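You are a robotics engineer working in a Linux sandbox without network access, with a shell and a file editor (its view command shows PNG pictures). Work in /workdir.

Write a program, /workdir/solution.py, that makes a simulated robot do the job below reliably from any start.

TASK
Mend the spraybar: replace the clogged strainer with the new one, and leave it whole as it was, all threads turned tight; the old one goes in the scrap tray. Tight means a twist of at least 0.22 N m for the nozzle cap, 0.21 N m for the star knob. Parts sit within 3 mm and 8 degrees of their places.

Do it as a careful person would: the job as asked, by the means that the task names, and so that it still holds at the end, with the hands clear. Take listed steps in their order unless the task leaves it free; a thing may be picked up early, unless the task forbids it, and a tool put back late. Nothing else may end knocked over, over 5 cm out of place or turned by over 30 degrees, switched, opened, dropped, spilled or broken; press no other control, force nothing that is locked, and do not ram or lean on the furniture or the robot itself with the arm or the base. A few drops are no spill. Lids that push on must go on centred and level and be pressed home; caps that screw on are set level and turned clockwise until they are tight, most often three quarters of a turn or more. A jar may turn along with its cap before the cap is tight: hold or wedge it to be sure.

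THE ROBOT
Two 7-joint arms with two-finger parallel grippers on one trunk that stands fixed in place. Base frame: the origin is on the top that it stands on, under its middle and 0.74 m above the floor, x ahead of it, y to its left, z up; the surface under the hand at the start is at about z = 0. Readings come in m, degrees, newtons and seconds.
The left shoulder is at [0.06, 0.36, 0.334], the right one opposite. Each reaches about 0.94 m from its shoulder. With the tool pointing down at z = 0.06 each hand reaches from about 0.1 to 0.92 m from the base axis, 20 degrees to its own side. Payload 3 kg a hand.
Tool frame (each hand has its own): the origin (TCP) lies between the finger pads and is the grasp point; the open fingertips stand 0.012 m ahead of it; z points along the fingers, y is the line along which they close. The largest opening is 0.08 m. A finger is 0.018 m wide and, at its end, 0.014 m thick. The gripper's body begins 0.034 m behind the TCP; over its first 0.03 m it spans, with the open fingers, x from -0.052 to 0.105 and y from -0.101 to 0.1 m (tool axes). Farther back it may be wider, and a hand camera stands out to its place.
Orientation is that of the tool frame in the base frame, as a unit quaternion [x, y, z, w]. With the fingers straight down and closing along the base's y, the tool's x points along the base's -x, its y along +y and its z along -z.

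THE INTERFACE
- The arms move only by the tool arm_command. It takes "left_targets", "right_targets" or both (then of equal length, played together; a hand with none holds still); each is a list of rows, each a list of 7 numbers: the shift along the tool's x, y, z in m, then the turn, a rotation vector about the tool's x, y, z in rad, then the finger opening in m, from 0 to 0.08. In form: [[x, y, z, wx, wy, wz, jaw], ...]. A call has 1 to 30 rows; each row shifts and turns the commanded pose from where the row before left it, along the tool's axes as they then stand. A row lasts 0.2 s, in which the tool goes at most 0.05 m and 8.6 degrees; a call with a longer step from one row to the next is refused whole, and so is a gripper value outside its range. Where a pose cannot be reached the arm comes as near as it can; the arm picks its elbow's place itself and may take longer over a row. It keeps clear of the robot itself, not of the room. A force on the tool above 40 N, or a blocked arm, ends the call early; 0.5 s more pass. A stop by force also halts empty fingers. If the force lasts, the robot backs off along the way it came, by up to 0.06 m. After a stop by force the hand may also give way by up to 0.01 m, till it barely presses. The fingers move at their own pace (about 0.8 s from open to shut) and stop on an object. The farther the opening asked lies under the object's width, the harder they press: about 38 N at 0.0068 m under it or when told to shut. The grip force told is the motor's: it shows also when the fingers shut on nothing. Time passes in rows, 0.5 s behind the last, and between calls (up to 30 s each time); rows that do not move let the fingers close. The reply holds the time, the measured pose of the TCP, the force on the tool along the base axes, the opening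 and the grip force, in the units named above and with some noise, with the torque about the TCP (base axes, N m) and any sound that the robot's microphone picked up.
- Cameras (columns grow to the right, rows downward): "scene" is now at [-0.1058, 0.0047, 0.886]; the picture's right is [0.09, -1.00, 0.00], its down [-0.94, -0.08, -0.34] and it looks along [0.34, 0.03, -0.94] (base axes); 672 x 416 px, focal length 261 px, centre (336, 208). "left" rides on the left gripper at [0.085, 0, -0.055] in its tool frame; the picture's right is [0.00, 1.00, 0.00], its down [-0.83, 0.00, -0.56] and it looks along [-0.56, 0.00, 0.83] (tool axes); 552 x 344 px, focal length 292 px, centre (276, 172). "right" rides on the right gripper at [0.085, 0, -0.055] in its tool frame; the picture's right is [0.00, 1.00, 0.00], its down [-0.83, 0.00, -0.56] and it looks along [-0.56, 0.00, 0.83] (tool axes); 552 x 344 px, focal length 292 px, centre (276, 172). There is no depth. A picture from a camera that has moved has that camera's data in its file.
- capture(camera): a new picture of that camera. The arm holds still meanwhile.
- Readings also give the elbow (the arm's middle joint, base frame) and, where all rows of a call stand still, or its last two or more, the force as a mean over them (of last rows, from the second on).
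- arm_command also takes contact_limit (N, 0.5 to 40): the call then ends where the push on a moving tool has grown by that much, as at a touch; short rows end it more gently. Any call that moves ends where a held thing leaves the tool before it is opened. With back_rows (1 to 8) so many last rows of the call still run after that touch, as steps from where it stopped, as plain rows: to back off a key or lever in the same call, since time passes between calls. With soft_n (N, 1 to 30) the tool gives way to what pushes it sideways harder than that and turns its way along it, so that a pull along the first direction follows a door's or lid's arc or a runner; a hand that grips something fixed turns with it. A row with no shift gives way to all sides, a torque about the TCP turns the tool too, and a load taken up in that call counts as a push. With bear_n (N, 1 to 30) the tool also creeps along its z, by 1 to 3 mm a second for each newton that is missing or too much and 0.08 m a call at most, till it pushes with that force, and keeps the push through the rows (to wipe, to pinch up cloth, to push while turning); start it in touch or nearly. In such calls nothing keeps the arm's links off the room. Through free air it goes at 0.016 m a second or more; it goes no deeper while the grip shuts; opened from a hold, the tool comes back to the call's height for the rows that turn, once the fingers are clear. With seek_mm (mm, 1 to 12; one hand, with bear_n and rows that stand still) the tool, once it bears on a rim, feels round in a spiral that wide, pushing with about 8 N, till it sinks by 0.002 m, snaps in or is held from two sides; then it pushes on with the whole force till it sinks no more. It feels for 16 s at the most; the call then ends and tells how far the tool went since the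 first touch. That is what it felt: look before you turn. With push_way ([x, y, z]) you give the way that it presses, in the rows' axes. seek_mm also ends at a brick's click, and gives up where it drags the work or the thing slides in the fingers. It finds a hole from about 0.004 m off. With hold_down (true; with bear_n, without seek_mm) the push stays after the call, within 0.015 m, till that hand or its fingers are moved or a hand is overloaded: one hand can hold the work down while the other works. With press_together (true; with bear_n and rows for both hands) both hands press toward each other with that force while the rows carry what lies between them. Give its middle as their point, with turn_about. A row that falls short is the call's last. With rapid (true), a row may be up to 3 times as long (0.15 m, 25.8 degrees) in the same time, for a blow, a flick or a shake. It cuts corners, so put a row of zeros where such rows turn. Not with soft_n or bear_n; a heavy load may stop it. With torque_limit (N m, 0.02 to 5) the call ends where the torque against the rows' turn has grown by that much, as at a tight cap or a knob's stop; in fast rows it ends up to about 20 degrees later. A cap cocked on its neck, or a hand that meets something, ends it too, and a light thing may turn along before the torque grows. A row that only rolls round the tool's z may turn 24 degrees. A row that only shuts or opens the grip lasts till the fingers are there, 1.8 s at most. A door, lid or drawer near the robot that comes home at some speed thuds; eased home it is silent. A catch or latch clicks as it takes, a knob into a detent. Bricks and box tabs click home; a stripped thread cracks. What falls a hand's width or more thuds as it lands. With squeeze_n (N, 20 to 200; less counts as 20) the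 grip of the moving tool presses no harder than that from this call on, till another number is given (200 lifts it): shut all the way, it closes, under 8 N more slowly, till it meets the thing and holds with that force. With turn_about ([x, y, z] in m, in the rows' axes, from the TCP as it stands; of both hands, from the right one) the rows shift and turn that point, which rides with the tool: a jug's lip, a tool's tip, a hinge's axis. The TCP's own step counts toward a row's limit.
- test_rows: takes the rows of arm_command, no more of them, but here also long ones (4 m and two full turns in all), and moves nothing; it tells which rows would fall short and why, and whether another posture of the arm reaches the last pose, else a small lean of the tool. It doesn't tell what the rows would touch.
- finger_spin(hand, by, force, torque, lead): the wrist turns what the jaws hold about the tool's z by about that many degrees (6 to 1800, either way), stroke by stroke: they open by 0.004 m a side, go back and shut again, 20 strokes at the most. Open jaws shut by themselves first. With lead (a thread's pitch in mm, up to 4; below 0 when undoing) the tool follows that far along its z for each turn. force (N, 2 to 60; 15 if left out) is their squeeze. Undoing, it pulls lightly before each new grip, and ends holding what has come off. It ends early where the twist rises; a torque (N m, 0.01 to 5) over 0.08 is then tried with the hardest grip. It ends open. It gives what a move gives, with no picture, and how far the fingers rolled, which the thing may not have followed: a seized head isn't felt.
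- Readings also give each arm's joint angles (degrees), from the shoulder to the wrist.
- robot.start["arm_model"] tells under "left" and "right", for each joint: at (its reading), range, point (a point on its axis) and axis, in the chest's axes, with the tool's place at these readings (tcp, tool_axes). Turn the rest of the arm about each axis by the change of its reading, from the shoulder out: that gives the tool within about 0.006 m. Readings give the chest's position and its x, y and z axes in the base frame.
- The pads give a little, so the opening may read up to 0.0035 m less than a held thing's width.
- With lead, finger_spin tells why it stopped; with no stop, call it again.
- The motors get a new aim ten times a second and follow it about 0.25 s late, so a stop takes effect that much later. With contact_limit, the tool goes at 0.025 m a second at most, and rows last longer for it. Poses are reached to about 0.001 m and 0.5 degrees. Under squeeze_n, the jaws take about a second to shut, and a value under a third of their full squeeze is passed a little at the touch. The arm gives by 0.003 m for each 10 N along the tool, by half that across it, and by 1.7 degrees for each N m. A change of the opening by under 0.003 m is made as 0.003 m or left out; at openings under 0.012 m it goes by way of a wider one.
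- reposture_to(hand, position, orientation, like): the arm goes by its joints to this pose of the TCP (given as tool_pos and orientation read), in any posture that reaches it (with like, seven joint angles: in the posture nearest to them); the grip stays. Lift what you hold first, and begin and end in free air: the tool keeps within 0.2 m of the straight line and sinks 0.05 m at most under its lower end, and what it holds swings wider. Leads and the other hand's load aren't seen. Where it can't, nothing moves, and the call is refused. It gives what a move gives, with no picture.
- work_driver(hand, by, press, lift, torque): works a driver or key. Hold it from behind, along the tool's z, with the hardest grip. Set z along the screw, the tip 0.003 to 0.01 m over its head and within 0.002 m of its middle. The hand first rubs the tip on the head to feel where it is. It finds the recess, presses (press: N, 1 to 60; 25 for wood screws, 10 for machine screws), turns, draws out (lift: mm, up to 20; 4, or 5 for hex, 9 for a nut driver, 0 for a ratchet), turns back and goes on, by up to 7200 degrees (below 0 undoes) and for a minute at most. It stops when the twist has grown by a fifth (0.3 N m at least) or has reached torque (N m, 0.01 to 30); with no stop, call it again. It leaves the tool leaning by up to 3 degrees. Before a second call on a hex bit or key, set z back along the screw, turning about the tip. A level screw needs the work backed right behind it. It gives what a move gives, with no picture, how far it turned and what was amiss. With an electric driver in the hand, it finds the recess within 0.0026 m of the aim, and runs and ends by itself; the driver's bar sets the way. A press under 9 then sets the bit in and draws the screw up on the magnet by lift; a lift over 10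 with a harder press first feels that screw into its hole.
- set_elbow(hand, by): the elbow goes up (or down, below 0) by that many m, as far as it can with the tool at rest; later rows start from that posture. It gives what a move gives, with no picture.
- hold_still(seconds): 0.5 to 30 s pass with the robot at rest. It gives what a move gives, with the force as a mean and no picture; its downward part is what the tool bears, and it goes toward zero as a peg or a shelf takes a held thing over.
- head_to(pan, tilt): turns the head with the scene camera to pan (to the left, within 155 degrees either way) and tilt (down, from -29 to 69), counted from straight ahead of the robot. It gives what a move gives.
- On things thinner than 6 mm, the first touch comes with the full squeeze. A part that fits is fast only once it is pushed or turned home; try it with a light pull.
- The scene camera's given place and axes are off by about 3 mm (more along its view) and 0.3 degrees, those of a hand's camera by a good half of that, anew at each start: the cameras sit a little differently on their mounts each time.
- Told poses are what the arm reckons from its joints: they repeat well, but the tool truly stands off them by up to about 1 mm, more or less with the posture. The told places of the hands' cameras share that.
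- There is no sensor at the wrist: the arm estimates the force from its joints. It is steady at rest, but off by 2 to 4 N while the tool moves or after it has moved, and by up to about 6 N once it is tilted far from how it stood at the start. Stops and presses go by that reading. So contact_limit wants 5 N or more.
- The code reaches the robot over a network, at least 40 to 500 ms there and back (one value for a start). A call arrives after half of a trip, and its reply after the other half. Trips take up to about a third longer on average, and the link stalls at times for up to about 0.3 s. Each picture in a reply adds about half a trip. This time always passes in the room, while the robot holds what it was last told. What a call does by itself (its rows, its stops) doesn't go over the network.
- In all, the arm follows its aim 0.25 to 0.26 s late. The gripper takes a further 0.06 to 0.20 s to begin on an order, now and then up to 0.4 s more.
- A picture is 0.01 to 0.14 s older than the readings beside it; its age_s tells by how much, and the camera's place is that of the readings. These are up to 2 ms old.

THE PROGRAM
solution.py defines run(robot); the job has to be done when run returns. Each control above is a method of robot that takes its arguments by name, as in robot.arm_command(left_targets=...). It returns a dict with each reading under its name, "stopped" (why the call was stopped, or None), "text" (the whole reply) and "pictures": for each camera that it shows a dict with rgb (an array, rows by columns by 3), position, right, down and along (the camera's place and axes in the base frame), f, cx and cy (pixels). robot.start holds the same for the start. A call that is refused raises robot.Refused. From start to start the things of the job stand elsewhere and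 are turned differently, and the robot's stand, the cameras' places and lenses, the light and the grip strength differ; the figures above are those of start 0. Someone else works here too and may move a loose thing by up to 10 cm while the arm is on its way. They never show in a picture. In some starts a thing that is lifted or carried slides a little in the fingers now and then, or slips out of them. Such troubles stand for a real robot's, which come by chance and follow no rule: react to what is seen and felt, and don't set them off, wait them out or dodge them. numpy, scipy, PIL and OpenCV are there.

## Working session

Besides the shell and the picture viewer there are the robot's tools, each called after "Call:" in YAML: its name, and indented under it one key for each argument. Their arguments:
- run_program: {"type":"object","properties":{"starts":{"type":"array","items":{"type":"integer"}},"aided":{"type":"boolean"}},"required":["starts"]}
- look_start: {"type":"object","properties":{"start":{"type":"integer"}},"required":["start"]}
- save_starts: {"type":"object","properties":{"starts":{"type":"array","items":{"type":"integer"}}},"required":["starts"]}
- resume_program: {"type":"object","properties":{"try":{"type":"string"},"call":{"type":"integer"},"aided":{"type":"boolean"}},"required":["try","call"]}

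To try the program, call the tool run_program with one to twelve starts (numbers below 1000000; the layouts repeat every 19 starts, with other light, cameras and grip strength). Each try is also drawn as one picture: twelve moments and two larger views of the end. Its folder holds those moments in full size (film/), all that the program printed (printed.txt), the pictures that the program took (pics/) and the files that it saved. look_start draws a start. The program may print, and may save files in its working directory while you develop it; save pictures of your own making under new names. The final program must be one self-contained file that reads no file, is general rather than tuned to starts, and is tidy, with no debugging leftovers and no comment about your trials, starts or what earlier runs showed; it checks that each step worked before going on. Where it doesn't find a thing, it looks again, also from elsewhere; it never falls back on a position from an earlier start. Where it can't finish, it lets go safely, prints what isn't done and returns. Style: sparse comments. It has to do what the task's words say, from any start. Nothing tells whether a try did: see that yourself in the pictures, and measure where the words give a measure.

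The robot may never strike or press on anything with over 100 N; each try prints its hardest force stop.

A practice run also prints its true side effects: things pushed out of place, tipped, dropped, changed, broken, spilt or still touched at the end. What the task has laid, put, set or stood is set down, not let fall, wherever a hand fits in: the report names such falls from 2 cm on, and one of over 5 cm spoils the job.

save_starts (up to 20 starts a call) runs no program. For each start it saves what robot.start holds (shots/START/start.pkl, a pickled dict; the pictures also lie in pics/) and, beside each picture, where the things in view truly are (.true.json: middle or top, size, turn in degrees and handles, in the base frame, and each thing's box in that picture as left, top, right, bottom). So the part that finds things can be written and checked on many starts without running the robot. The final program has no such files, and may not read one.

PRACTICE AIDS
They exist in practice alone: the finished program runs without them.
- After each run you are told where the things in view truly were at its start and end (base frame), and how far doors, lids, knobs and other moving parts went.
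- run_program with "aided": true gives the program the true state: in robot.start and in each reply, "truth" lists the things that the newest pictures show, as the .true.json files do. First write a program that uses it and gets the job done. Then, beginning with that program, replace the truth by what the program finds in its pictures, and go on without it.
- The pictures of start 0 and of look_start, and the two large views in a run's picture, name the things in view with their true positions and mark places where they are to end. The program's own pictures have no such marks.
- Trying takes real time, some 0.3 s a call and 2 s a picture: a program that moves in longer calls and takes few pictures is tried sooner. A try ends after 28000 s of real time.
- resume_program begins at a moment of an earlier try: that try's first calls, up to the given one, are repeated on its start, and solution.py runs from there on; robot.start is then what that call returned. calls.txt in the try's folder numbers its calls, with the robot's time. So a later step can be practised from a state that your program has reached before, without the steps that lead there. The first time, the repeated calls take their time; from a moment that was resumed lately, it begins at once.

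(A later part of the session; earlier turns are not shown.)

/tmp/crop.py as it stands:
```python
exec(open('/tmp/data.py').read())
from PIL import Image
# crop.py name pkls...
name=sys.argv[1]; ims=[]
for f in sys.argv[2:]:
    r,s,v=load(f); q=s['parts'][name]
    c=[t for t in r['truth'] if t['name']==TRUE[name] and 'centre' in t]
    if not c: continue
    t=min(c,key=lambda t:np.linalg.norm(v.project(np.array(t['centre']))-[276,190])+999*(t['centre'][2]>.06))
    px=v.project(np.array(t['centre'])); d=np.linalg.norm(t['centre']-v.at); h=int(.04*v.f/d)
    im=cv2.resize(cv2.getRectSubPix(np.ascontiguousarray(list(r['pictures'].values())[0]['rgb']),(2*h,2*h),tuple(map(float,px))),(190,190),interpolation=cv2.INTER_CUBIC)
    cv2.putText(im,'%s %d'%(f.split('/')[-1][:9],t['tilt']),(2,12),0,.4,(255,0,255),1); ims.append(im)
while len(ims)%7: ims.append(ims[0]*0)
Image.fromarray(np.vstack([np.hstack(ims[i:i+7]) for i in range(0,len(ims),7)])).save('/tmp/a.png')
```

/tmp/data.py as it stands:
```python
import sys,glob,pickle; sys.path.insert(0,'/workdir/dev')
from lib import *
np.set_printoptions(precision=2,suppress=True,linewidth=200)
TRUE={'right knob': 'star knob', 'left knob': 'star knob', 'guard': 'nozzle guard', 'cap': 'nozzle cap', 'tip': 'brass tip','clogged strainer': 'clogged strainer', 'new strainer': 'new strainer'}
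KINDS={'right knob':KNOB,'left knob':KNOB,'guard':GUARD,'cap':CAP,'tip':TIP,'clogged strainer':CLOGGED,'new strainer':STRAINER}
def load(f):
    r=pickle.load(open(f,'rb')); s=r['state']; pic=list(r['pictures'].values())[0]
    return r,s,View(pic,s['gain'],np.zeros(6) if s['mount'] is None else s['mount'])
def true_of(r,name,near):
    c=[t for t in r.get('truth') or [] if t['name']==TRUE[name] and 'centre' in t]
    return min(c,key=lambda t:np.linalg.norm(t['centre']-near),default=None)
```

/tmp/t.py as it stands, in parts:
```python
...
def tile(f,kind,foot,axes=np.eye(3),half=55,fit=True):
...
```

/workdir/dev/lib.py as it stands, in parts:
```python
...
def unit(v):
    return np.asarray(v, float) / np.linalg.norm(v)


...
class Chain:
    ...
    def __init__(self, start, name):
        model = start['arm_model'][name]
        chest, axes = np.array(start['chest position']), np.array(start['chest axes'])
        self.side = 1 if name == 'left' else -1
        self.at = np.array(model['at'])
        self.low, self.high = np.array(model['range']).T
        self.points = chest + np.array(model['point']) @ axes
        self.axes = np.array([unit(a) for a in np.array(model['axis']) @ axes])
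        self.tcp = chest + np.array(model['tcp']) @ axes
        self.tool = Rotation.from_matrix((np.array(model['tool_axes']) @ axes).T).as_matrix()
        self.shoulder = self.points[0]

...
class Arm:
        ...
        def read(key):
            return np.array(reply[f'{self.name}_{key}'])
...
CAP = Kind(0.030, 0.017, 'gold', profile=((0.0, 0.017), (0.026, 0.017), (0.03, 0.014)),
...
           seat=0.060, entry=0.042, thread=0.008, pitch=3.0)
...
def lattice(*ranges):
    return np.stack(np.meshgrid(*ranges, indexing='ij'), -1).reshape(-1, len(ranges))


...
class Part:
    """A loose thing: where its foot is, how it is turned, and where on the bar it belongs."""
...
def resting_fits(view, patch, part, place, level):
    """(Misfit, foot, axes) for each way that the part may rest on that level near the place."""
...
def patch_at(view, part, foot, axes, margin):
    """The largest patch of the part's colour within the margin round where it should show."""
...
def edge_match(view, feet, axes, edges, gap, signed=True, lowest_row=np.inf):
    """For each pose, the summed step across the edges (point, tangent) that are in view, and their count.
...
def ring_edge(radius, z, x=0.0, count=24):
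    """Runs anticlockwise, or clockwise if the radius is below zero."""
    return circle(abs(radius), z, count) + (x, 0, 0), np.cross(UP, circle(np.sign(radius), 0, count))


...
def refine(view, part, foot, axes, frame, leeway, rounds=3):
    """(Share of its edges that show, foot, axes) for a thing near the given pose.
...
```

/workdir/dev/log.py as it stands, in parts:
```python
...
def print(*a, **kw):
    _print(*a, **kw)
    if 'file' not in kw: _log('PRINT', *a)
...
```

```bash
cd /workdir && export OMP_NUM_THREADS=1 && python /tmp/crop.py cap runs/040_start216/s{339_set_down,342_take,369_set_down,372_take,375_take,397_take}.pkl runs/039_start216/s{334_set_down,338_take}.pkl; python - <<'EOF'
import pickle
r=pickle.load(open('/workdir/runs/040_start216/s372_take.pkl','rb'))
print([t for t in r['truth'] if t['name']=='nozzle cap' and t['centre'][2]<.03])
EOF
sed -n 20,26p runs/040_start216/calls.txt | cut -c1-200; ls runs/040_start216/film
```

```text
[{'name': 'nozzle cap', 'centre': [0.37, 0.334, 0.017], 'size': [0.034, 0.034, 0.029], 'yaw': -118.0, 'tilt': 90, 'foot_top_z': [-0.005, 0.039]}]
20 33.4 s arm_command
21 33.5 s capture
22 33.6 s test_rows
23 37.5 s arm_command
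24 37.6 s capture
25 37.7 s test_rows
26 44.1 s arm_command
00_838s.png
01_838s.png
02_883s.png
03_883s.png
04_883s.png
05_931s.png
06_931s.png
07_982s.png
08_982s.png
09_982s.png
10_1014s.png
11_1014s.png
```

View /tmp/a.png

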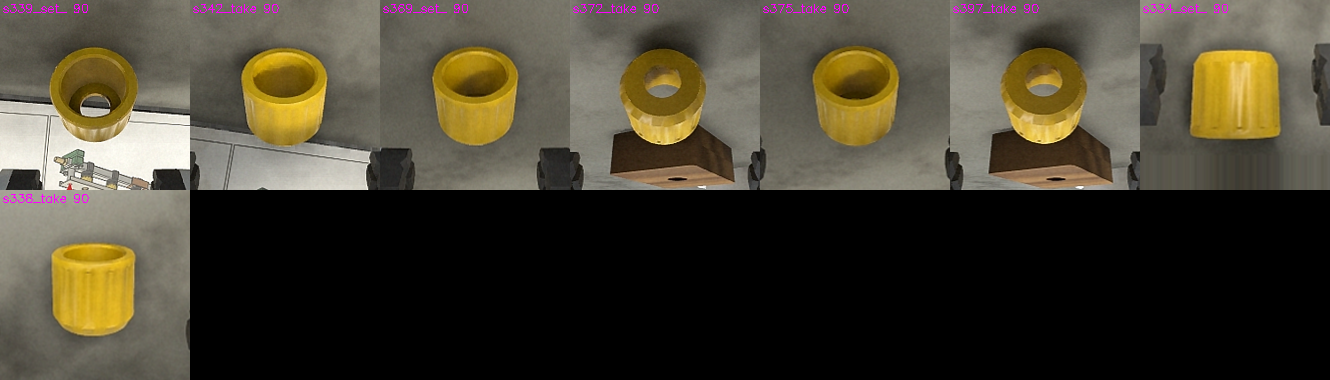

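```bash
cd /workdir && export OMP_NUM_THREADS=1 && cat > /tmp/cap4.py <<'EOF'
exec(open('/tmp/data.py').read())
import collections
rows=[]
for f in sorted(glob.glob('runs/02[4-9]*/s*_*.pkl')+glob.glob('runs/0[34]*/s*_*.pkl')):
    if not f.endswith(('_take.pkl','_set_down.pkl','_view_of.pkl')): continue
    r=pickle.load(open(f,'rb')); s=r.get('state')
    if not s or s.get('held')=='cap': continue
    for t in r.get('truth') or []:
        if t['name']=='nozzle cap' and 'centre' in t and t['centre'][2]<0.02:
            pic=list(r['pictures'].values())[0]; c=np.array(t['centre'])
            v=(c-pic['position'])@np.array([pic['right'],pic['down'],pic['along']]).T; px=v[:2]/v[2]*pic['f']+[pic['cx'],pic['cy']]; d=np.linalg.norm(v)
            if 90<px[0]<460 and 25<px[1]<245 and d<.4: rows.append((f,t['tilt'],c,d,px))
pickle.dump(rows,open('/tmp/capset.pkl','wb'))
print(collections.Counter((('up' if r[1]<20 else 'inv' if r[1]>160 else 'side'),'near' if r[3]<0.2 else 'far') for r in rows))
def ring_score(view,foot,axes,r,z):
    e=ring_edge(r,z); g=lattice(*[np.arange(-2,3)*.0005]*2,[0])@axes.T
    t,n=edge_match(view,foot+g,np.tile(axes,(len(g),1,1)),e,1.5,signed=False); return (t/24).max()
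out=[]
for f,tilt,c,d,px in rows:
    if tilt<20 and d<.2 and int(px[0])%3: continue
    r,s,view=load(f); part=Part('cap',CAP,c*[1,1,0])
    patch=patch_at(view,part,c*[1,1,0],np.eye(3),.008)
    if patch is None: continue
    fits=sorted(resting_fits(view,patch,part,c,0.0),key=lambda x:x[0]); uniq=[]
    for x in fits:
        if x[0]<1.6 and all(x[2][:,2]@u[2][:,2]<.9 for u in uniq): uniq.append(x)
    L=[]
    for m,foot,axes in uniq:
        match,f2,_=refine(view,part,foot,axes,np.eye(3),[.001,.001,.001,0],2)
        front=unit(view.at-foot-.015*axes[:,2])@axes[:,2]; z=.03*(front>0)
        own,other=(ring_score(view,foot,axes,q,z) for q in ((.007,.0127) if front>0 else (.0127,.007)))
        L.append((m,match,own,other,abs(front),np.degrees(np.arccos(axes[2,2].clip(-1,1))),np.linalg.norm(c-foot-.015*axes[:,2])*1e3))
    out.append((f,tilt,d,np.array(L)))
pickle.dump(out,open('/tmp/cap4.pkl','wb'))
EOF
python /tmp/cap4.py; cat > /tmp/cap5.py <<'EOF'
import pickle,numpy as np,collections
np.set_printoptions(precision=2,suppress=True)
out=pickle.load(open('/tmp/cap4.pkl','rb'))
def right(tilt,L):
    ok=np.abs(L[:,5]-tilt)<15
    return np.where(ok,L[:,6],99).argmin() if ok.any() else -1
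for name,rule in dict(plain=lambda L:L[:,0]-1.2*L[:,1],heavy=lambda L:L[:,0]-3*L[:,1],ring=lambda L:L[:,0]-1.2*L[:,1]-1.0*(L[:,2]-L[:,3])*(L[:,4]>.25),own=lambda L:L[:,0]-1.2*L[:,1]-1.5*L[:,2]).items():
    n=collections.Counter()
    for f,tilt,d,L in out:
        if not len(L): continue
        k=right(tilt,L); s=rule(L); good=s.argmin()==k
        n[('up' if tilt<20 else 'inv' if tilt>160 else 'side')+('N' if d<.2 else 'F')+('' if good else ' BAD')]+=1
    print(name,sorted(n.items()))
for f,tilt,d,L in [o for o in out if o[1]==90][::4]+[o for o in out if o[1]==180][::14]: print(f[5:],tilt,round(d,2)); print(L)
EOF
python /tmp/cap5.py | head -90
```

```text
Counter({('up', 'near'): 82, ('inv', 'near'): 61, ('up', 'far'): 27, ('side', 'near'): 18, ('inv', 'far'): 14})
plain [('invF', 13), ('invN', 40), ('invN BAD', 21), ('sideN', 8), ('sideN BAD', 10), ('upF', 27), ('upN', 33)]
heavy [('invF', 13), ('invN', 41), ('invN BAD', 20), ('sideN', 8), ('sideN BAD', 10), ('upF', 27), ('upN', 33)]
ring [('invF', 13), ('invN', 52), ('invN BAD', 9), ('sideN', 8), ('sideN BAD', 10), ('upF', 27), ('upN', 33)]
own [('invF', 13), ('invN', 48), ('invN BAD', 13), ('sideN', 8), ('sideN BAD', 10), ('upF', 27), ('upN', 33)]
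039_start216/s338_take.pkl 90 0.13
[[  0.79   0.56   0.74   0.4    0.36  90.     0.88]
 [  0.91   0.44   0.76   0.62   0.02  90.     0.32]
 [  0.92   0.47   0.62   0.59   0.    90.     1.35]
 [  0.95   0.48   0.67   0.37   0.34  90.     1.86]
 [  1.18   0.35   0.29   0.18   0.94 180.     2.47]
 [  1.19   0.37   0.17   0.38   0.93   0.     2.31]]
040_start216/s372_take.pkl 90 0.12
[[  0.28   0.72   0.77   0.36   0.91  90.     2.12]
 [  0.28   0.48   0.35   0.76   0.91  90.     6.04]
 [  0.97   0.34   0.24   0.56   0.41   0.     9.  ]
 [  1.34   0.47   0.5    0.23   0.42 180.     5.4 ]
 [  1.58   0.38   0.56   0.47   0.14  90.     3.85]]
040_start216/s384_take.pkl 90 0.12
[[  0.33   0.72   0.77   0.35   0.91  90.     1.85]
 [  0.33   0.49   0.35   0.74   0.91  90.     5.81]
 [  0.96   0.34   0.26   0.59   0.41   0.     8.91]
 [  1.3    0.5    0.5    0.24   0.42 180.     5.07]
 [  1.56   0.38   0.53   0.5    0.13  90.     3.47]
 [  1.57   0.36   0.51   0.45   0.15  90.     2.75]]
040_start216/s397_take.pkl 90 0.12
[[  0.86   0.5    0.52   0.24   0.43 180.     4.91]
 [  0.86   0.49   0.33   0.69   0.91  90.     5.63]
 [  0.86   0.58   0.77   0.44   0.9   90.     1.64]
 [  0.99   0.34   0.24   0.6    0.41   0.     8.89]
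 [  1.07   0.36   0.5    0.48   0.15  90.     2.84]
 [  1.27   0.44   0.43   0.48   0.06  90.     3.27]
 [  1.41   0.26   0.35   0.31   0.51  90.     4.01]]
040_start216/s410_take.pkl 90 0.13
[[  0.61   0.34   0.15   0.54   0.64   0.     3.94]
 [  0.65   0.59   0.75   0.22   0.77  90.     2.4 ]
 [  0.73   0.45   0.36   0.6    0.76  90.     0.86]
 [  1.05   0.4    0.39   0.19   0.66 180.     2.02]
 [  1.15   0.41   0.6    0.51   0.09  90.     1.65]
 [  1.16   0.43   0.55   0.48   0.08  90.     1.22]]
032_start12/s1079_set_down.pkl 180 0.12
[[  0.53   0.63   0.87   0.35   0.46 180.     1.  ]
 [  0.54   0.49   0.54   0.58   0.45   0.     2.75]
 [  1.06   0.41   0.47   0.17   0.88  90.     2.27]
 [  1.12   0.47   0.64   0.61   0.05  90.     3.56]
 [  1.14   0.46   0.97   0.82   0.07  90.     3.66]
 [  1.17   0.34   0.2    0.54   0.88  90.     4.28]]
032_start12/s826_take.pkl 180 0.12
[[  0.53   0.64   0.88   0.42   0.45 180.     0.27]
 [  0.6    0.52   0.54   0.59   0.43   0.     3.74]
 [  1.08   0.36   0.18   0.57   0.88  90.     3.57]
 [  1.08   0.42   0.46   0.18   0.88  90.     2.64]
 [  1.13   0.49   0.96   0.82   0.07  90.     3.23]
 [  1.13   0.49   0.62   0.61   0.04  90.     3.  ]
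 [  1.37   0.35   0.58   0.34   0.4   90.     3.4 ]]
032_start17/s574_take.pkl 180 0.12
[[  0.33   0.61   0.53   0.45   0.44 180.     0.67]
 [  0.56   0.52   0.47   0.59   0.43   0.     3.4 ]
 [  0.97   0.53   0.83   0.81   0.08  90.     3.23]
 [  1.08   0.37   0.14   0.55   0.88  90.     3.92]
 [  1.09   0.47   0.45   0.42   0.23  90.     3.23]
 [  1.17   0.44   0.38   0.18   0.88  90.     2.74]
 [  1.38   0.36   0.41   0.21   0.68  90.     2.16]]
032_start17/s814_take.pkl 180 0.12
[[  0.42   0.62   0.74   0.54   0.43 180.     1.8 ]
 [  0.54   0.55   0.56   0.56   0.42   0.     2.02]
 [  1.04   0.46   0.93   0.71   0.06  90.     4.72]
 [  1.11   0.31   0.15   0.56   0.89  90.     5.3 ]
 [  1.13   0.43   0.49   0.28   0.18  90.     4.48]
 [  1.16   0.35   0.37   0.18   0.9   90.     2.38]
 [  1.49   0.26   0.42   0.21   0.73  90.     3.01]]
038_start216/s334_set_down.pkl 180 0.13
[[  0.3    0.53   0.51   0.59   0.68   0.     3.26]
 [  0.79   0.61   0.8    0.32   0.69 180.     0.39]
 [  1.05   0.4    0.44   0.21   0.72  90.     2.88]
 [  1.09   0.35   0.19   0.65   0.71  90.     2.24]
 [  1.17   0.41   0.51   0.45   0.07  90.     2.02]
 [  1.19   0.41   0.89   0.84   0.1   90.     2.41]]
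038_start216/s822_set_down.pkl 180 0.13
[[  0.26   0.55   0.53   0.61   0.76   0.     2.72]
 [  0.84   0.62   0.82   0.43   0.77 180.     0.6 ]
 [  1.14   0.37   0.4    0.19   0.66  90.     2.61]
 [  1.19   0.4    0.47   0.35   0.05  90.     2.32]
 [  1.2    0.32   0.16   0.66   0.65  90.     2.12]
 [  1.2    0.41   0.73   0.67   0.07  90.     2.03]]
```

```bash
cd /workdir && ls dev && wc -l dev/*.py && cat dev/build.sh && cat dev/parts.py
```

```text
arm.py
build.sh
fake.py
find.py
grip.py
job.py
kin.py
layouts.py
lib.py
log.py
mont.py
ortho.py
ov.py
parts.py
room.py
view.py
x_drop.py
x_guard.py
x_res.py
   140 dev/arm.py
    80 dev/fake.py
   261 dev/find.py
   100 dev/grip.py
   771 dev/job.py
   123 dev/kin.py
    12 dev/layouts.py
  1745 dev/lib.py
   105 dev/log.py
    11 dev/mont.py
    17 dev/ortho.py
    16 dev/ov.py
   128 dev/parts.py
   142 dev/room.py
    80 dev/view.py
    10 dev/x_drop.py
     5 dev/x_guard.py
     2 dev/x_res.py
  3748 total
cd /workdir/dev && cat kin.py view.py arm.py parts.py find.py room.py grip.py job.py > lib.py && cp lib.py ../solution.py
[ "$1" = final ] || cat log.py $1 >> ../solution.py
python -m pyflakes lib.py 2>/dev/null; python -c "import lib"


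@dataclass(frozen=True)
class Kind:
    """The shape of a thing; heights count along its axis from its foot."""
    height: float
    radius: float
    colour: str = ''
    length: float = 0.0   # of things that aren't round
    profile: tuple = ()   # (height, radius) of the circles that outline it
    patch: tuple = ()     # the same for its coloured portion, if that is not all of it
    rims: tuple = ()      # the same for the circles that show as edges
    faces: tuple = ()     # the same for those on its two ends
    mark: tuple = ()      # radii of a bright and a dark circle on its top, and their least contrast
    slopes: tuple = (90,)  # of its axis, for each way that it can rest
    steady: float = 13.0  # degrees from which it settles into one of those
    width: float = 0.0    # between the jaws
    band: tuple = ()      # heights between which it has that width
    grip: float = 0.0     # height of the TCP in an upright grip
    lowest: float = 0.0   # height that the fingers stay above
    seat: float = 0.0     # height of its foot over the bench when it is in place
    entry: float = 0.0    # how far above that it first meets the bar
    thread: float = 0.0   # how far above that its thread starts
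    pitch: float = 0.0    # mm a turn
    slant: float = 2.0    # degrees that the tool may lean from its axis while it is put in place
    short: float = 0.004  # how far above its seat, or the start of its thread, it counts as entered


KNOB = Kind(0.018, 0.016, 'gold', profile=((0.0, 0.0088), (0.006, 0.0153), (0.018, 0.0153)), patch=((0.018, 0.0083),),
            rims=((0.0, 0.0088), (0.006, 0.015), (0.018, 0.015)), faces=((0.0, 0.004), (0.0184, 0.0042), (0.0184, 0.0083)),
            mark=(0.0062, 0.0105, 1.55), slopes=(90, 0, -90), steady=28, width=0.031, band=(0.007, 0.017), grip=0.016, lowest=0.003,
            seat=0.096, entry=0.010, thread=0.007, pitch=1.25, short=0.002)
KNOB_BODY = replace(KNOB, colour='black', patch=())
CAP = Kind(0.030, 0.017, 'gold', profile=((0.0, 0.017), (0.026, 0.017), (0.03, 0.014)),
           rims=((0.001, 0.0172), (0.0265, 0.0172), (0.03, 0.0145)), faces=((0.0, 0.0127), (0.03, 0.007)),
           mark=(0.0098, 0.0042, 1.3), slopes=(90, 0, -90), steady=28, width=0.034, band=(0.01, 0.026), grip=0.024, lowest=0.005,
           seat=0.060, entry=0.042, thread=0.008, pitch=3.0)
TIP = Kind(0.024, 0.0105, 'gold', profile=((0.0, 0.004), (0.005, 0.0105), (0.008, 0.0105), (0.021, 0.0063), (0.024, 0.0045)),
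           rims=((0.005, 0.0104), (0.008, 0.0104), (0.024, 0.0046)), faces=((0.024, 0.002),),
           slopes=(90, 52, -16), width=0.0125, band=(0.01, 0.021), grip=0.0215, lowest=0.009,
           seat=0.078, entry=0.005, slant=16, short=0.0028)
STRAINER = Kind(0.034, 0.0105, 'blue', profile=((0.0, 0.0068), (0.0255, 0.0105), (0.034, 0.0105)),
                patch=((0.0235, 0.0065), (0.0255, 0.0105), (0.034, 0.0105)),
                rims=((0.0, 0.0065), (0.025, 0.0106), (0.034, 0.0104)), faces=((0.034, 0.0046),),
                slopes=(90, 8, -90), width=0.021, band=(0.026, 0.034), grip=0.0375, lowest=0.02,
                seat=0.049, entry=0.026, slant=47, short=0.012)
CLOGGED = replace(STRAINER, colour='brown', patch=(), grip=0.0388, lowest=0.0266)
GUARD = Kind(0.014, 0.025, length=0.412,
             width=0.05, band=(0.003, 0.014), grip=0.016, lowest=0.002, seat=0.082, entry=0.024)
TRAY = Kind(0.028, 0.055, 'red', length=0.13)
BLOCK = Kind(0.03, 0.035, 'wood', length=0.09)

TRAY_FLOOR = 0.004
BENCH_HALF = 0.75
STUDS = np.array([-0.188, 0.188])
NOZZLES = np.array([-0.135, -0.045, 0.045, 0.135])


def circle(radius, z=0.0, count=24):
    angles = np.arange(count) * 2 * np.pi / count
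    return np.stack([radius * np.cos(angles), radius * np.sin(angles), np.full(count, z)], 1)


def lattice(*ranges):
    return np.stack(np.meshgrid(*ranges, indexing='ij'), -1).reshape(-1, len(ranges))


class Prism(NamedTuple):
    """An upright box, grown sideways by a radius."""
    middle: np.ndarray
    top: float
    axes: np.ndarray = np.eye(3)
    half: tuple = (0.0, 0.0)
    radius: float = 0.0
    bottom: float = 0.0


class Part:
    """A loose thing: where its foot is, how it is turned, and where on the bar it belongs."""

    def __init__(self, name, kind, foot=None):
        self.name, self.kind = name, kind
        self.foot, self.axes, self.mounted = foot, np.eye(3), False
        self.seat = self.finder = None
        self.overturned = False
        x, y, levels = kind.length / 2, kind.radius, (0.0, kind.height)
        if kind.length:
            self.skin = lattice(np.linspace(-x, x, 25), [-y, 0, y], [0.0])
            self.outline = lattice([-x + 0.002, x - 0.002], [-y + 0.002, y - 0.002], levels)
        else:
            self.skin = np.vstack([circle(r, z, 12) for z, r in kind.profile])
            self.outline = np.vstack([circle(r, z) for z, r in kind.patch or kind.profile])

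    def assign(self, place, axes, mounted=True):
        self.seat = np.array([place[0], place[1], self.kind.seat])
        if mounted:
            self.foot, self.axes, self.mounted = self.seat, axes, True

    def flatten(self):
        self.foot, self.axes = self.foot * [1, 1, 0], about_z(heading(self.axes[:, 0]))

    def rise(self, axes):
        """How high its foot is over its lowest point when it is so turned."""
        return -(axes[..., 2, :] @ self.skin.T).min(-1)

    @property
    def middle(self):
        return self.foot + self.axes[:, 2] * self.kind.height / 2

    @property
    def standing(self):
        return abs(self.axes[2, 2]) > 0.95

    def prism(self):
        kind = self.kind
        if kind.length:
            top = self.foot[2] + (self.outline @ self.axes[2]).max()
            return Prism(self.middle, top, about_z(heading(self.axes[:, 0])), (kind.length / 2, kind.radius))
        top = self.foot[2] + (self.skin @ self.axes[2]).max()
        half = 0.0 if self.standing else kind.height / 2 - kind.radius / 2
        return Prism(self.middle, top, about_z(heading(self.axes[:, 2])), (half, 0.0), kind.radius)

    def solids(self):
        whole = self.prism()
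        if self.kind is not TRAY:
            return [whole]
        return [whole._replace(middle=whole.middle + side * (whole.half[k] - 0.004) * whole.axes[:, k],
                               half=(whole.half[0], 0.004) if k else (0.004, whole.half[1])) for k in (0, 1) for side in (-1, 1)]
```

```bash
cd /workdir && cat dev/find.py
```

```text
DIRECTIONS = circle(1.0)[:, :2]
BLEED = -0.2


def fit_outline(view, patch, part, pose_of, start, spread):
    """Fits the pose's parameters so that the part's outline matches the patch; gives them and the misfit."""
    reach = patch @ DIRECTIONS.T
    usable = view.inside(patch[reach.argmax(0)])
    if usable.sum() < 12:
        return np.array(start), np.inf

    def misses(x):
        foot, axes = pose_of(x)
        model = (view.project(foot + part.outline @ axes.T) @ DIRECTIONS.T).max(0)
        return np.r_[(model + BLEED - reach.max(0))[usable], (x - start) / spread]

    fit = least_squares(misses, start, loss='soft_l1', f_scale=0.7, x_scale=spread, max_nfev=30)
    size = np.ptp(reach, axis=0).mean()
    return fit.x, np.abs(fit.fun[:-len(start)]).mean() / (0.6 + 0.02 * size)


def resting_fits(view, patch, part, place, level):
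    """(Misfit, foot, axes) for each way that the part may rest on that level near the place."""
    centre = part.outline[:, 2].mean()
    for slope in part.kind.slopes:
        lean = about_y(90 - slope)
        z = level + part.rise(lean)

        def pose_of(x):
            axes = about_z(x[2]) @ lean
            return np.array([x[0], x[1], z]) - axes[:, 2] * [1, 1, 0] * centre, axes
        for start in (0, 60, 120) if part.kind.length else (0,) if abs(slope) == 90 else range(0, 360, 60):
            x, misfit = fit_outline(view, patch, part, pose_of, [*place[:2], start], [0.1, 0.1, 400.0])
            yield misfit + 0.1 * (slope != 90), *pose_of(x)


def patch_fits(view, looks, within, solids, supports):
    """Resting fits for the patches of the part's colour and size that are near its last place and not on known solids."""
    span = np.linalg.norm(np.ptp(looks.outline, axis=0))
    for patch in view.patches(looks.kind.colour):
        for support in (None, *supports):
            level = support.top if support else 0.0
            place = view.on_level((patch.min(0) + patch.max(0)) / 2, level + looks.outline[:, 2].mean())
            size = np.linalg.norm(np.ptp(patch, axis=0)) * ((place - view.at) @ view.axes[:, 2]) / view.f
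            if (0.5 < size / span < 1.6 and (looks.foot is None or apart(place, looks.foot) < within)
                    and not (support and distance(place * [1, 1, 0], [support]))
                    and distance(np.linspace(view.at, place, 80), solids, 0.001).all()):
                yield from resting_fits(view, patch, looks, place, level)


def end_agrees(view, kind, foot, axes):
    """Whether the end that faces the camera has the mark of the top if it is the top, and lacks it if not."""
    front = unit(view.at - foot - kind.height / 2 * axes[:, 2]) @ axes[:, 2]
    if not kind.mark or abs(front) < 0.25:
        return True
    rings = np.array([circle(radius, kind.height * (front > 0)) for radius in kind.mark[:2]])
    bright, dark = view.lookup(view.value, view.project(foot + rings @ axes.T))
    return (np.percentile(bright, 25) > kind.mark[2] * np.median(dark)) == (front > 0)


def coloured(view, part, foot, axes):
    """Whether the picture has the part's colour where the part would show."""
    pixels = view.project(foot + np.linspace(part.outline.mean(0), part.outline, 8)[2:-1] @ axes.T)
    return view.lookup(np.float32(view.mask(part.kind.colour)), pixels)[view.inside(pixels)].sum() > 0.35 * view.inside(pixels).sum()


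def find_resting(view, part, within, solids, supports):
    """(Misfit, foot, axes) of what looks most like the part, on the bench or on one of the supports."""
    kind, fits = part.kind, list(patch_fits(view, part, within, solids, supports))
    if kind is KNOB:
        fits = [fit for fit in fits if unit(view.at - fit[1]) @ fit[2][:, 2] > 0.3]
        fits += patch_fits(view, Part(part.name, KNOB_BODY, part.foot), within, solids, supports)
    if kind.rims and part.foot is not None:
        match, foot, axes = refine(view, part, part.foot, part.axes, np.eye(3), [0.004, 0.004, 0.001, 0])
        if match > 0.5 and view.inside(view.project(foot + part.outline @ axes.T)).mean() > 0.5:
            fits.append((0.55, foot, axes))
    fits = [fit for fit in fits if fit[0] < 1.6 and end_agrees(view, kind, *fit[1:])
            and (kind.length or kind is KNOB or coloured(view, part, *fit[1:]))]
    fits = sorted(fits, key=lambda fit: fit[0])[:8]
    if kind.rims:
        fits = [(misfit + 0.6 - 1.2 * refine(view, part, foot, axes, np.eye(3), [0.001, 0.001, 0.001, 0], 2)[0], foot, axes)
                for misfit, foot, axes in fits]
    return min(fits, key=lambda fit: fit[0], default=(np.inf, None, None))


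def patch_at(view, part, foot, axes, margin):
    """The largest patch of the part's colour within the margin round where it should show."""
    pixels = view.project(foot + part.outline @ axes.T)
    grow = view.f * margin / ((foot - view.at) @ view.axes[:, 2])
    window = np.zeros(view.hue.shape, np.uint8)
    corners = (pixels[:, None] + grow * DIRECTIONS).reshape(-1, 2).clip(-2000, 2000)
    cv2.fillConvexPoly(window, cv2.convexHull(corners.astype(np.int32)), 1)
    return max(view.patches(part.kind.colour, window > 0), key=len, default=None)


def find_level(view, part, foot, margin=0.008):
    """The foot of an upright part near the given one and at its height, and the misfit."""
    patch = patch_at(view, part, foot, np.eye(3), margin)
    if patch is None:
        return foot, np.inf
    x, misfit = fit_outline(view, patch, part, lambda x: (foot + [*x, 0], np.eye(3)), [0.0, 0.0], [0.1, 0.1])
    return foot + [*x, 0], misfit


def find_bar(view):
    """(Count of brass spots that fit, middle, heading) for the row of knobs and tips."""
    spots = [view.on_level(p.mean(0), 0.104) for p in view.patches('gold', least=8) if len(p) < 70]
    marks = np.sort(np.r_[STUDS, NOZZLES])
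    best = 0, None, None
    for a, b in permutations(spots, 2):
        along = unit(b - a)
        for first, second in combinations(marks, 2):
            if along[1] > 0 and second - first > 0.2 and abs(apart(a, b) - second + first) < 0.012:
                middle = (a + b) / 2 - along * (first + second) / 2
                miss = apart((middle + np.outer(marks, along))[:, None], np.array(spots)).min(1)
                count = np.maximum(0, 1 - (miss / 0.012) ** 2).sum()
                if count > best[0]:
                    best = count, middle * [1, 1, 0], heading(along)
    return best


def edge_match(view, feet, axes, edges, gap, signed=True, lowest_row=np.inf):
    """For each pose, the summed step across the edges (point, tangent) that are in view, and their count.

    Signed, it is the step in whiteness toward the edges' left; else any step in colour."""
    pixels, ahead = (view.project(feet[:, None] + e @ axes.transpose(0, 2, 1)) for e in (edges[0], edges[0] + 0.001 * edges[1]))
    left = (ahead - pixels)[..., ::-1] * [1, -1]
    left *= gap / (np.linalg.norm(left, axis=-1, keepdims=True) + 1e-9)
    a, b = (view.lookup(view.white if signed else view.rgb, pixels + way * left) for way in (1, -1))
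    if signed:
        step = (a - b) / (a + b + 0.05) / 0.1
    else:
        step = np.linalg.norm(a - b, axis=-1) / (np.linalg.norm(a + b, axis=-1) + 0.1) / 0.12
    seen = view.inside(pixels, gap) & ((pixels[..., 1] < lowest_row) | (np.abs(pixels[..., 0] - view.centre[0]) < 70))
    return (np.tanh(step) * seen).sum(1), seen.sum(1)


def climb(score, start, steps, reach, rounds):
    """Searches a grid of parameters for the best score, then ever finer ones round the best."""
    best, steps = np.array(start, float), np.array(steps, float)
    for level in range(rounds):
        grid = best + lattice(*[np.arange(-n, n + 1) for n in (np.minimum(reach, 2) if level else reach)]) * steps / 2 ** level
        scores = np.concatenate([score(chunk, level) for chunk in np.array_split(grid, len(grid) // 1500 + 1)])
        best = grid[scores.argmax()]
    return best, scores.max()


def line_edge(a, b, count):
    return np.linspace(a, b, count), np.tile(unit(np.subtract(b, a)), (count, 1))


def ring_edge(radius, z, x=0.0, count=24):
    """Runs anticlockwise, or clockwise if the radius is below zero."""
    return circle(abs(radius), z, count) + (x, 0, 0), np.cross(UP, circle(np.sign(radius), 0, count))


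def joined(edges):
    return tuple(np.vstack(column) for column in zip(*edges))


LEAFLET_SLOPE = np.array([0.0, -0.134, 0.265])
LEAFLET_EDGES = joined([line_edge((0.205, 0, 0), (-0.205, 0, 0), 24),
                        line_edge((-0.21, 0, 0), 0.45 * LEAFLET_SLOPE + (-0.21, 0, 0), 9),
                        line_edge(0.45 * LEAFLET_SLOPE + (0.21, 0, 0), (0.21, 0, 0), 9)])
# By whether the guard lies upside down, with its holes at the bottom.
GUARD_EDGES = {overturned: joined(
    [line_edge((0.2 * s, 0.025 * s, GUARD.height), (-0.2 * s, 0.025 * s, GUARD.height), 60) for s in (-1, 1)]
    + [line_edge((0.206 * s, -0.02 * s, web), (0.206 * s, 0.02 * s, web), 10) for s in (-1, 1)]
    + [ring_edge(-r, web - 0.001, x) for xs, r in ((NOZZLES, 0.0095), (STUDS, 0.0065)) for x in xs])
    for overturned, web in ((False, GUARD.height), (True, 0.002))}


def rims_in_sight(view, part, foot, axes):
    kind = part.kind
    if kind is GUARD:
        return GUARD_EDGES[part.overturned]
    points, tangents = joined([ring_edge(r, z) for z, r in kind.rims + kind.faces])
    sight = (view.at - foot) @ axes - points
    seen = (points * sight)[:, :2].sum(1) > 0
    seen[24 * len(kind.rims):] = False
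    seen |= (points[:, 2] > 0.8 * kind.height) == (sight[:, 2] > 0)
    return points[seen], tangents[seen]


def refine(view, part, foot, axes, frame, leeway, rounds=3):
    """(Share of its edges that show, foot, axes) for a thing near the given pose.

    It may be off by the leeway: along the frame's three axes, and in degrees about the frame's y."""
    edges, middle = rims_in_sight(view, part, foot, axes), foot + axes[:, 2] * part.kind.height / 2
    steps = np.array([0.0008, 0.0008, 0.0008, 1.0 if part.kind is GUARD else 3.0])

    def poses(x):
        swing = turn(np.radians(x[:, 3:]) * frame[:, 1])
        return middle + swing @ (foot - middle) + x[:, :3] @ frame.T, swing @ axes

    def score(x, level):
        total, count = edge_match(view, *poses(x), edges, 1.2 if level else 1.8, signed=False)
        return total / (count + 3) - 0.06 * ((x / (np.array(leeway) + 1e-9)) ** 2).sum(1)
    x, match = climb(score, np.zeros(4), steps, np.ceil(leeway / steps), rounds)
    return match, *(v[0] for v in poses(x[None]))


def flat_poses(x):
    return x * [1, 1, 0], about_z(x[:, 2])


def find_leaflet(views, middle, axes):
    """Pose of the standing leaflet's lower edge behind the bar, or None."""
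    def score(x, level):
        return sum(edge_match(view, *flat_poses(x), LEAFLET_EDGES, max(1.5, 6 / 2 ** level), lowest_row=240)[0]
                   for view in views)
    start = middle - 0.2 * axes[:, 1]
    x, match = climb(score, [*start[:2], heading(axes[:, 0])], [0.016, 0.016, 4.0], (11, 16, 9), 4)
    return (x * [1, 1, 0], about_z(x[2])) if match > 20 else None


def guard_match(views, edges, feet, axes, gap, flank=0.0):
    """The share of the edges that show; a long edge that faces the camera is looked for lower by `flank`."""
    points, tangents = edges

    def match(view):
        toward = np.outer(((view.at - feet) * axes[..., 1]).sum(1), points[:, 1] * (np.abs(points[:, 1]) == GUARD.radius))
        lowered = points - flank * (toward > GUARD.radius ** 2)[..., None] * UP if flank else points
        return edge_match(view, feet, axes, (lowered, tangents), gap, lowest_row=240)
    total, count = np.sum([match(view) for view in views], 0)
    return total / (count + 20)


def find_guard(view, edges, foot, axes, within):
    """(Share of its edges that show, foot, axes) of the guard, shifted and turned in its own plane."""
    scale = np.linalg.norm(foot - view.at) / view.f
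    step = max(within / 14, 1.5 * scale)

    def poses(x):
        return foot + (x * [1, 1, 0]) @ axes.T, axes @ about_z(x[:, 2])
    x, match = climb(lambda x, level: guard_match([view], edges, *poses(x), max(1.5, 0.8 * step / scale / 2 ** level)),
                     np.zeros(3), [step, step, np.degrees(step / 0.15)], (int(within / step) + 1,) * 3, 5)
    return match, *(v[0] for v in poses(x[None]))


def gauge_guard(views, overturned, foot, axes):
    """The same for a guard that may rest on other things; the first picture shows it as if it lay flat at the given pose."""
    def poses(x):
        along, heights, aside, roll = x[:, :1], x[:, 1:3], x[:, 3:5], x[:, 5]
        ends = foot + np.stack([along + [-0.15, 0.15], aside, 0 * aside + GUARD.height], -1) @ axes.T
        ends += (views[0].at - ends) * (heights / (views[0].at[2] - GUARD.height))[..., None]
        run = (ends[:, 1] - ends[:, 0]).T
        turned = about_z(heading(run)) @ about_y(-heading([np.hypot(*run[:2]), run[2]])) @ about_x(roll)
        return ends.mean(1) - GUARD.height * turned[..., 2], turned

    def fine(flank):
        return climb(lambda x, level: guard_match(views, edges, *poses(x), max(1.5, 4.0 / 2 ** level), flank), rough,
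                     [0.003, 0.005, 0.005, 0.002, 0.002, 10.0], (1, 2, 2, 1, 1, 5 if flank else 2), 4)
    edges = GUARD_EDGES[overturned]
    sparse = [column[::3] for column in edges]
    rough, _ = climb(lambda x, level: guard_match(views, sparse, *poses(x), 6.0 / 2 ** level), [0, 0.06, 0.06, 0, 0, 0],
                     [0.01, 0.015, 0.015, 0.007, 0.007, 0], (22, 4, 4, 2, 2, 0), 2)
    x, match = max(map(fine, [0.0] if overturned else [0.0, GUARD.height]), key=lambda fit: fit[1])
    return match, *(v[0] for v in poses(x[None]))
```

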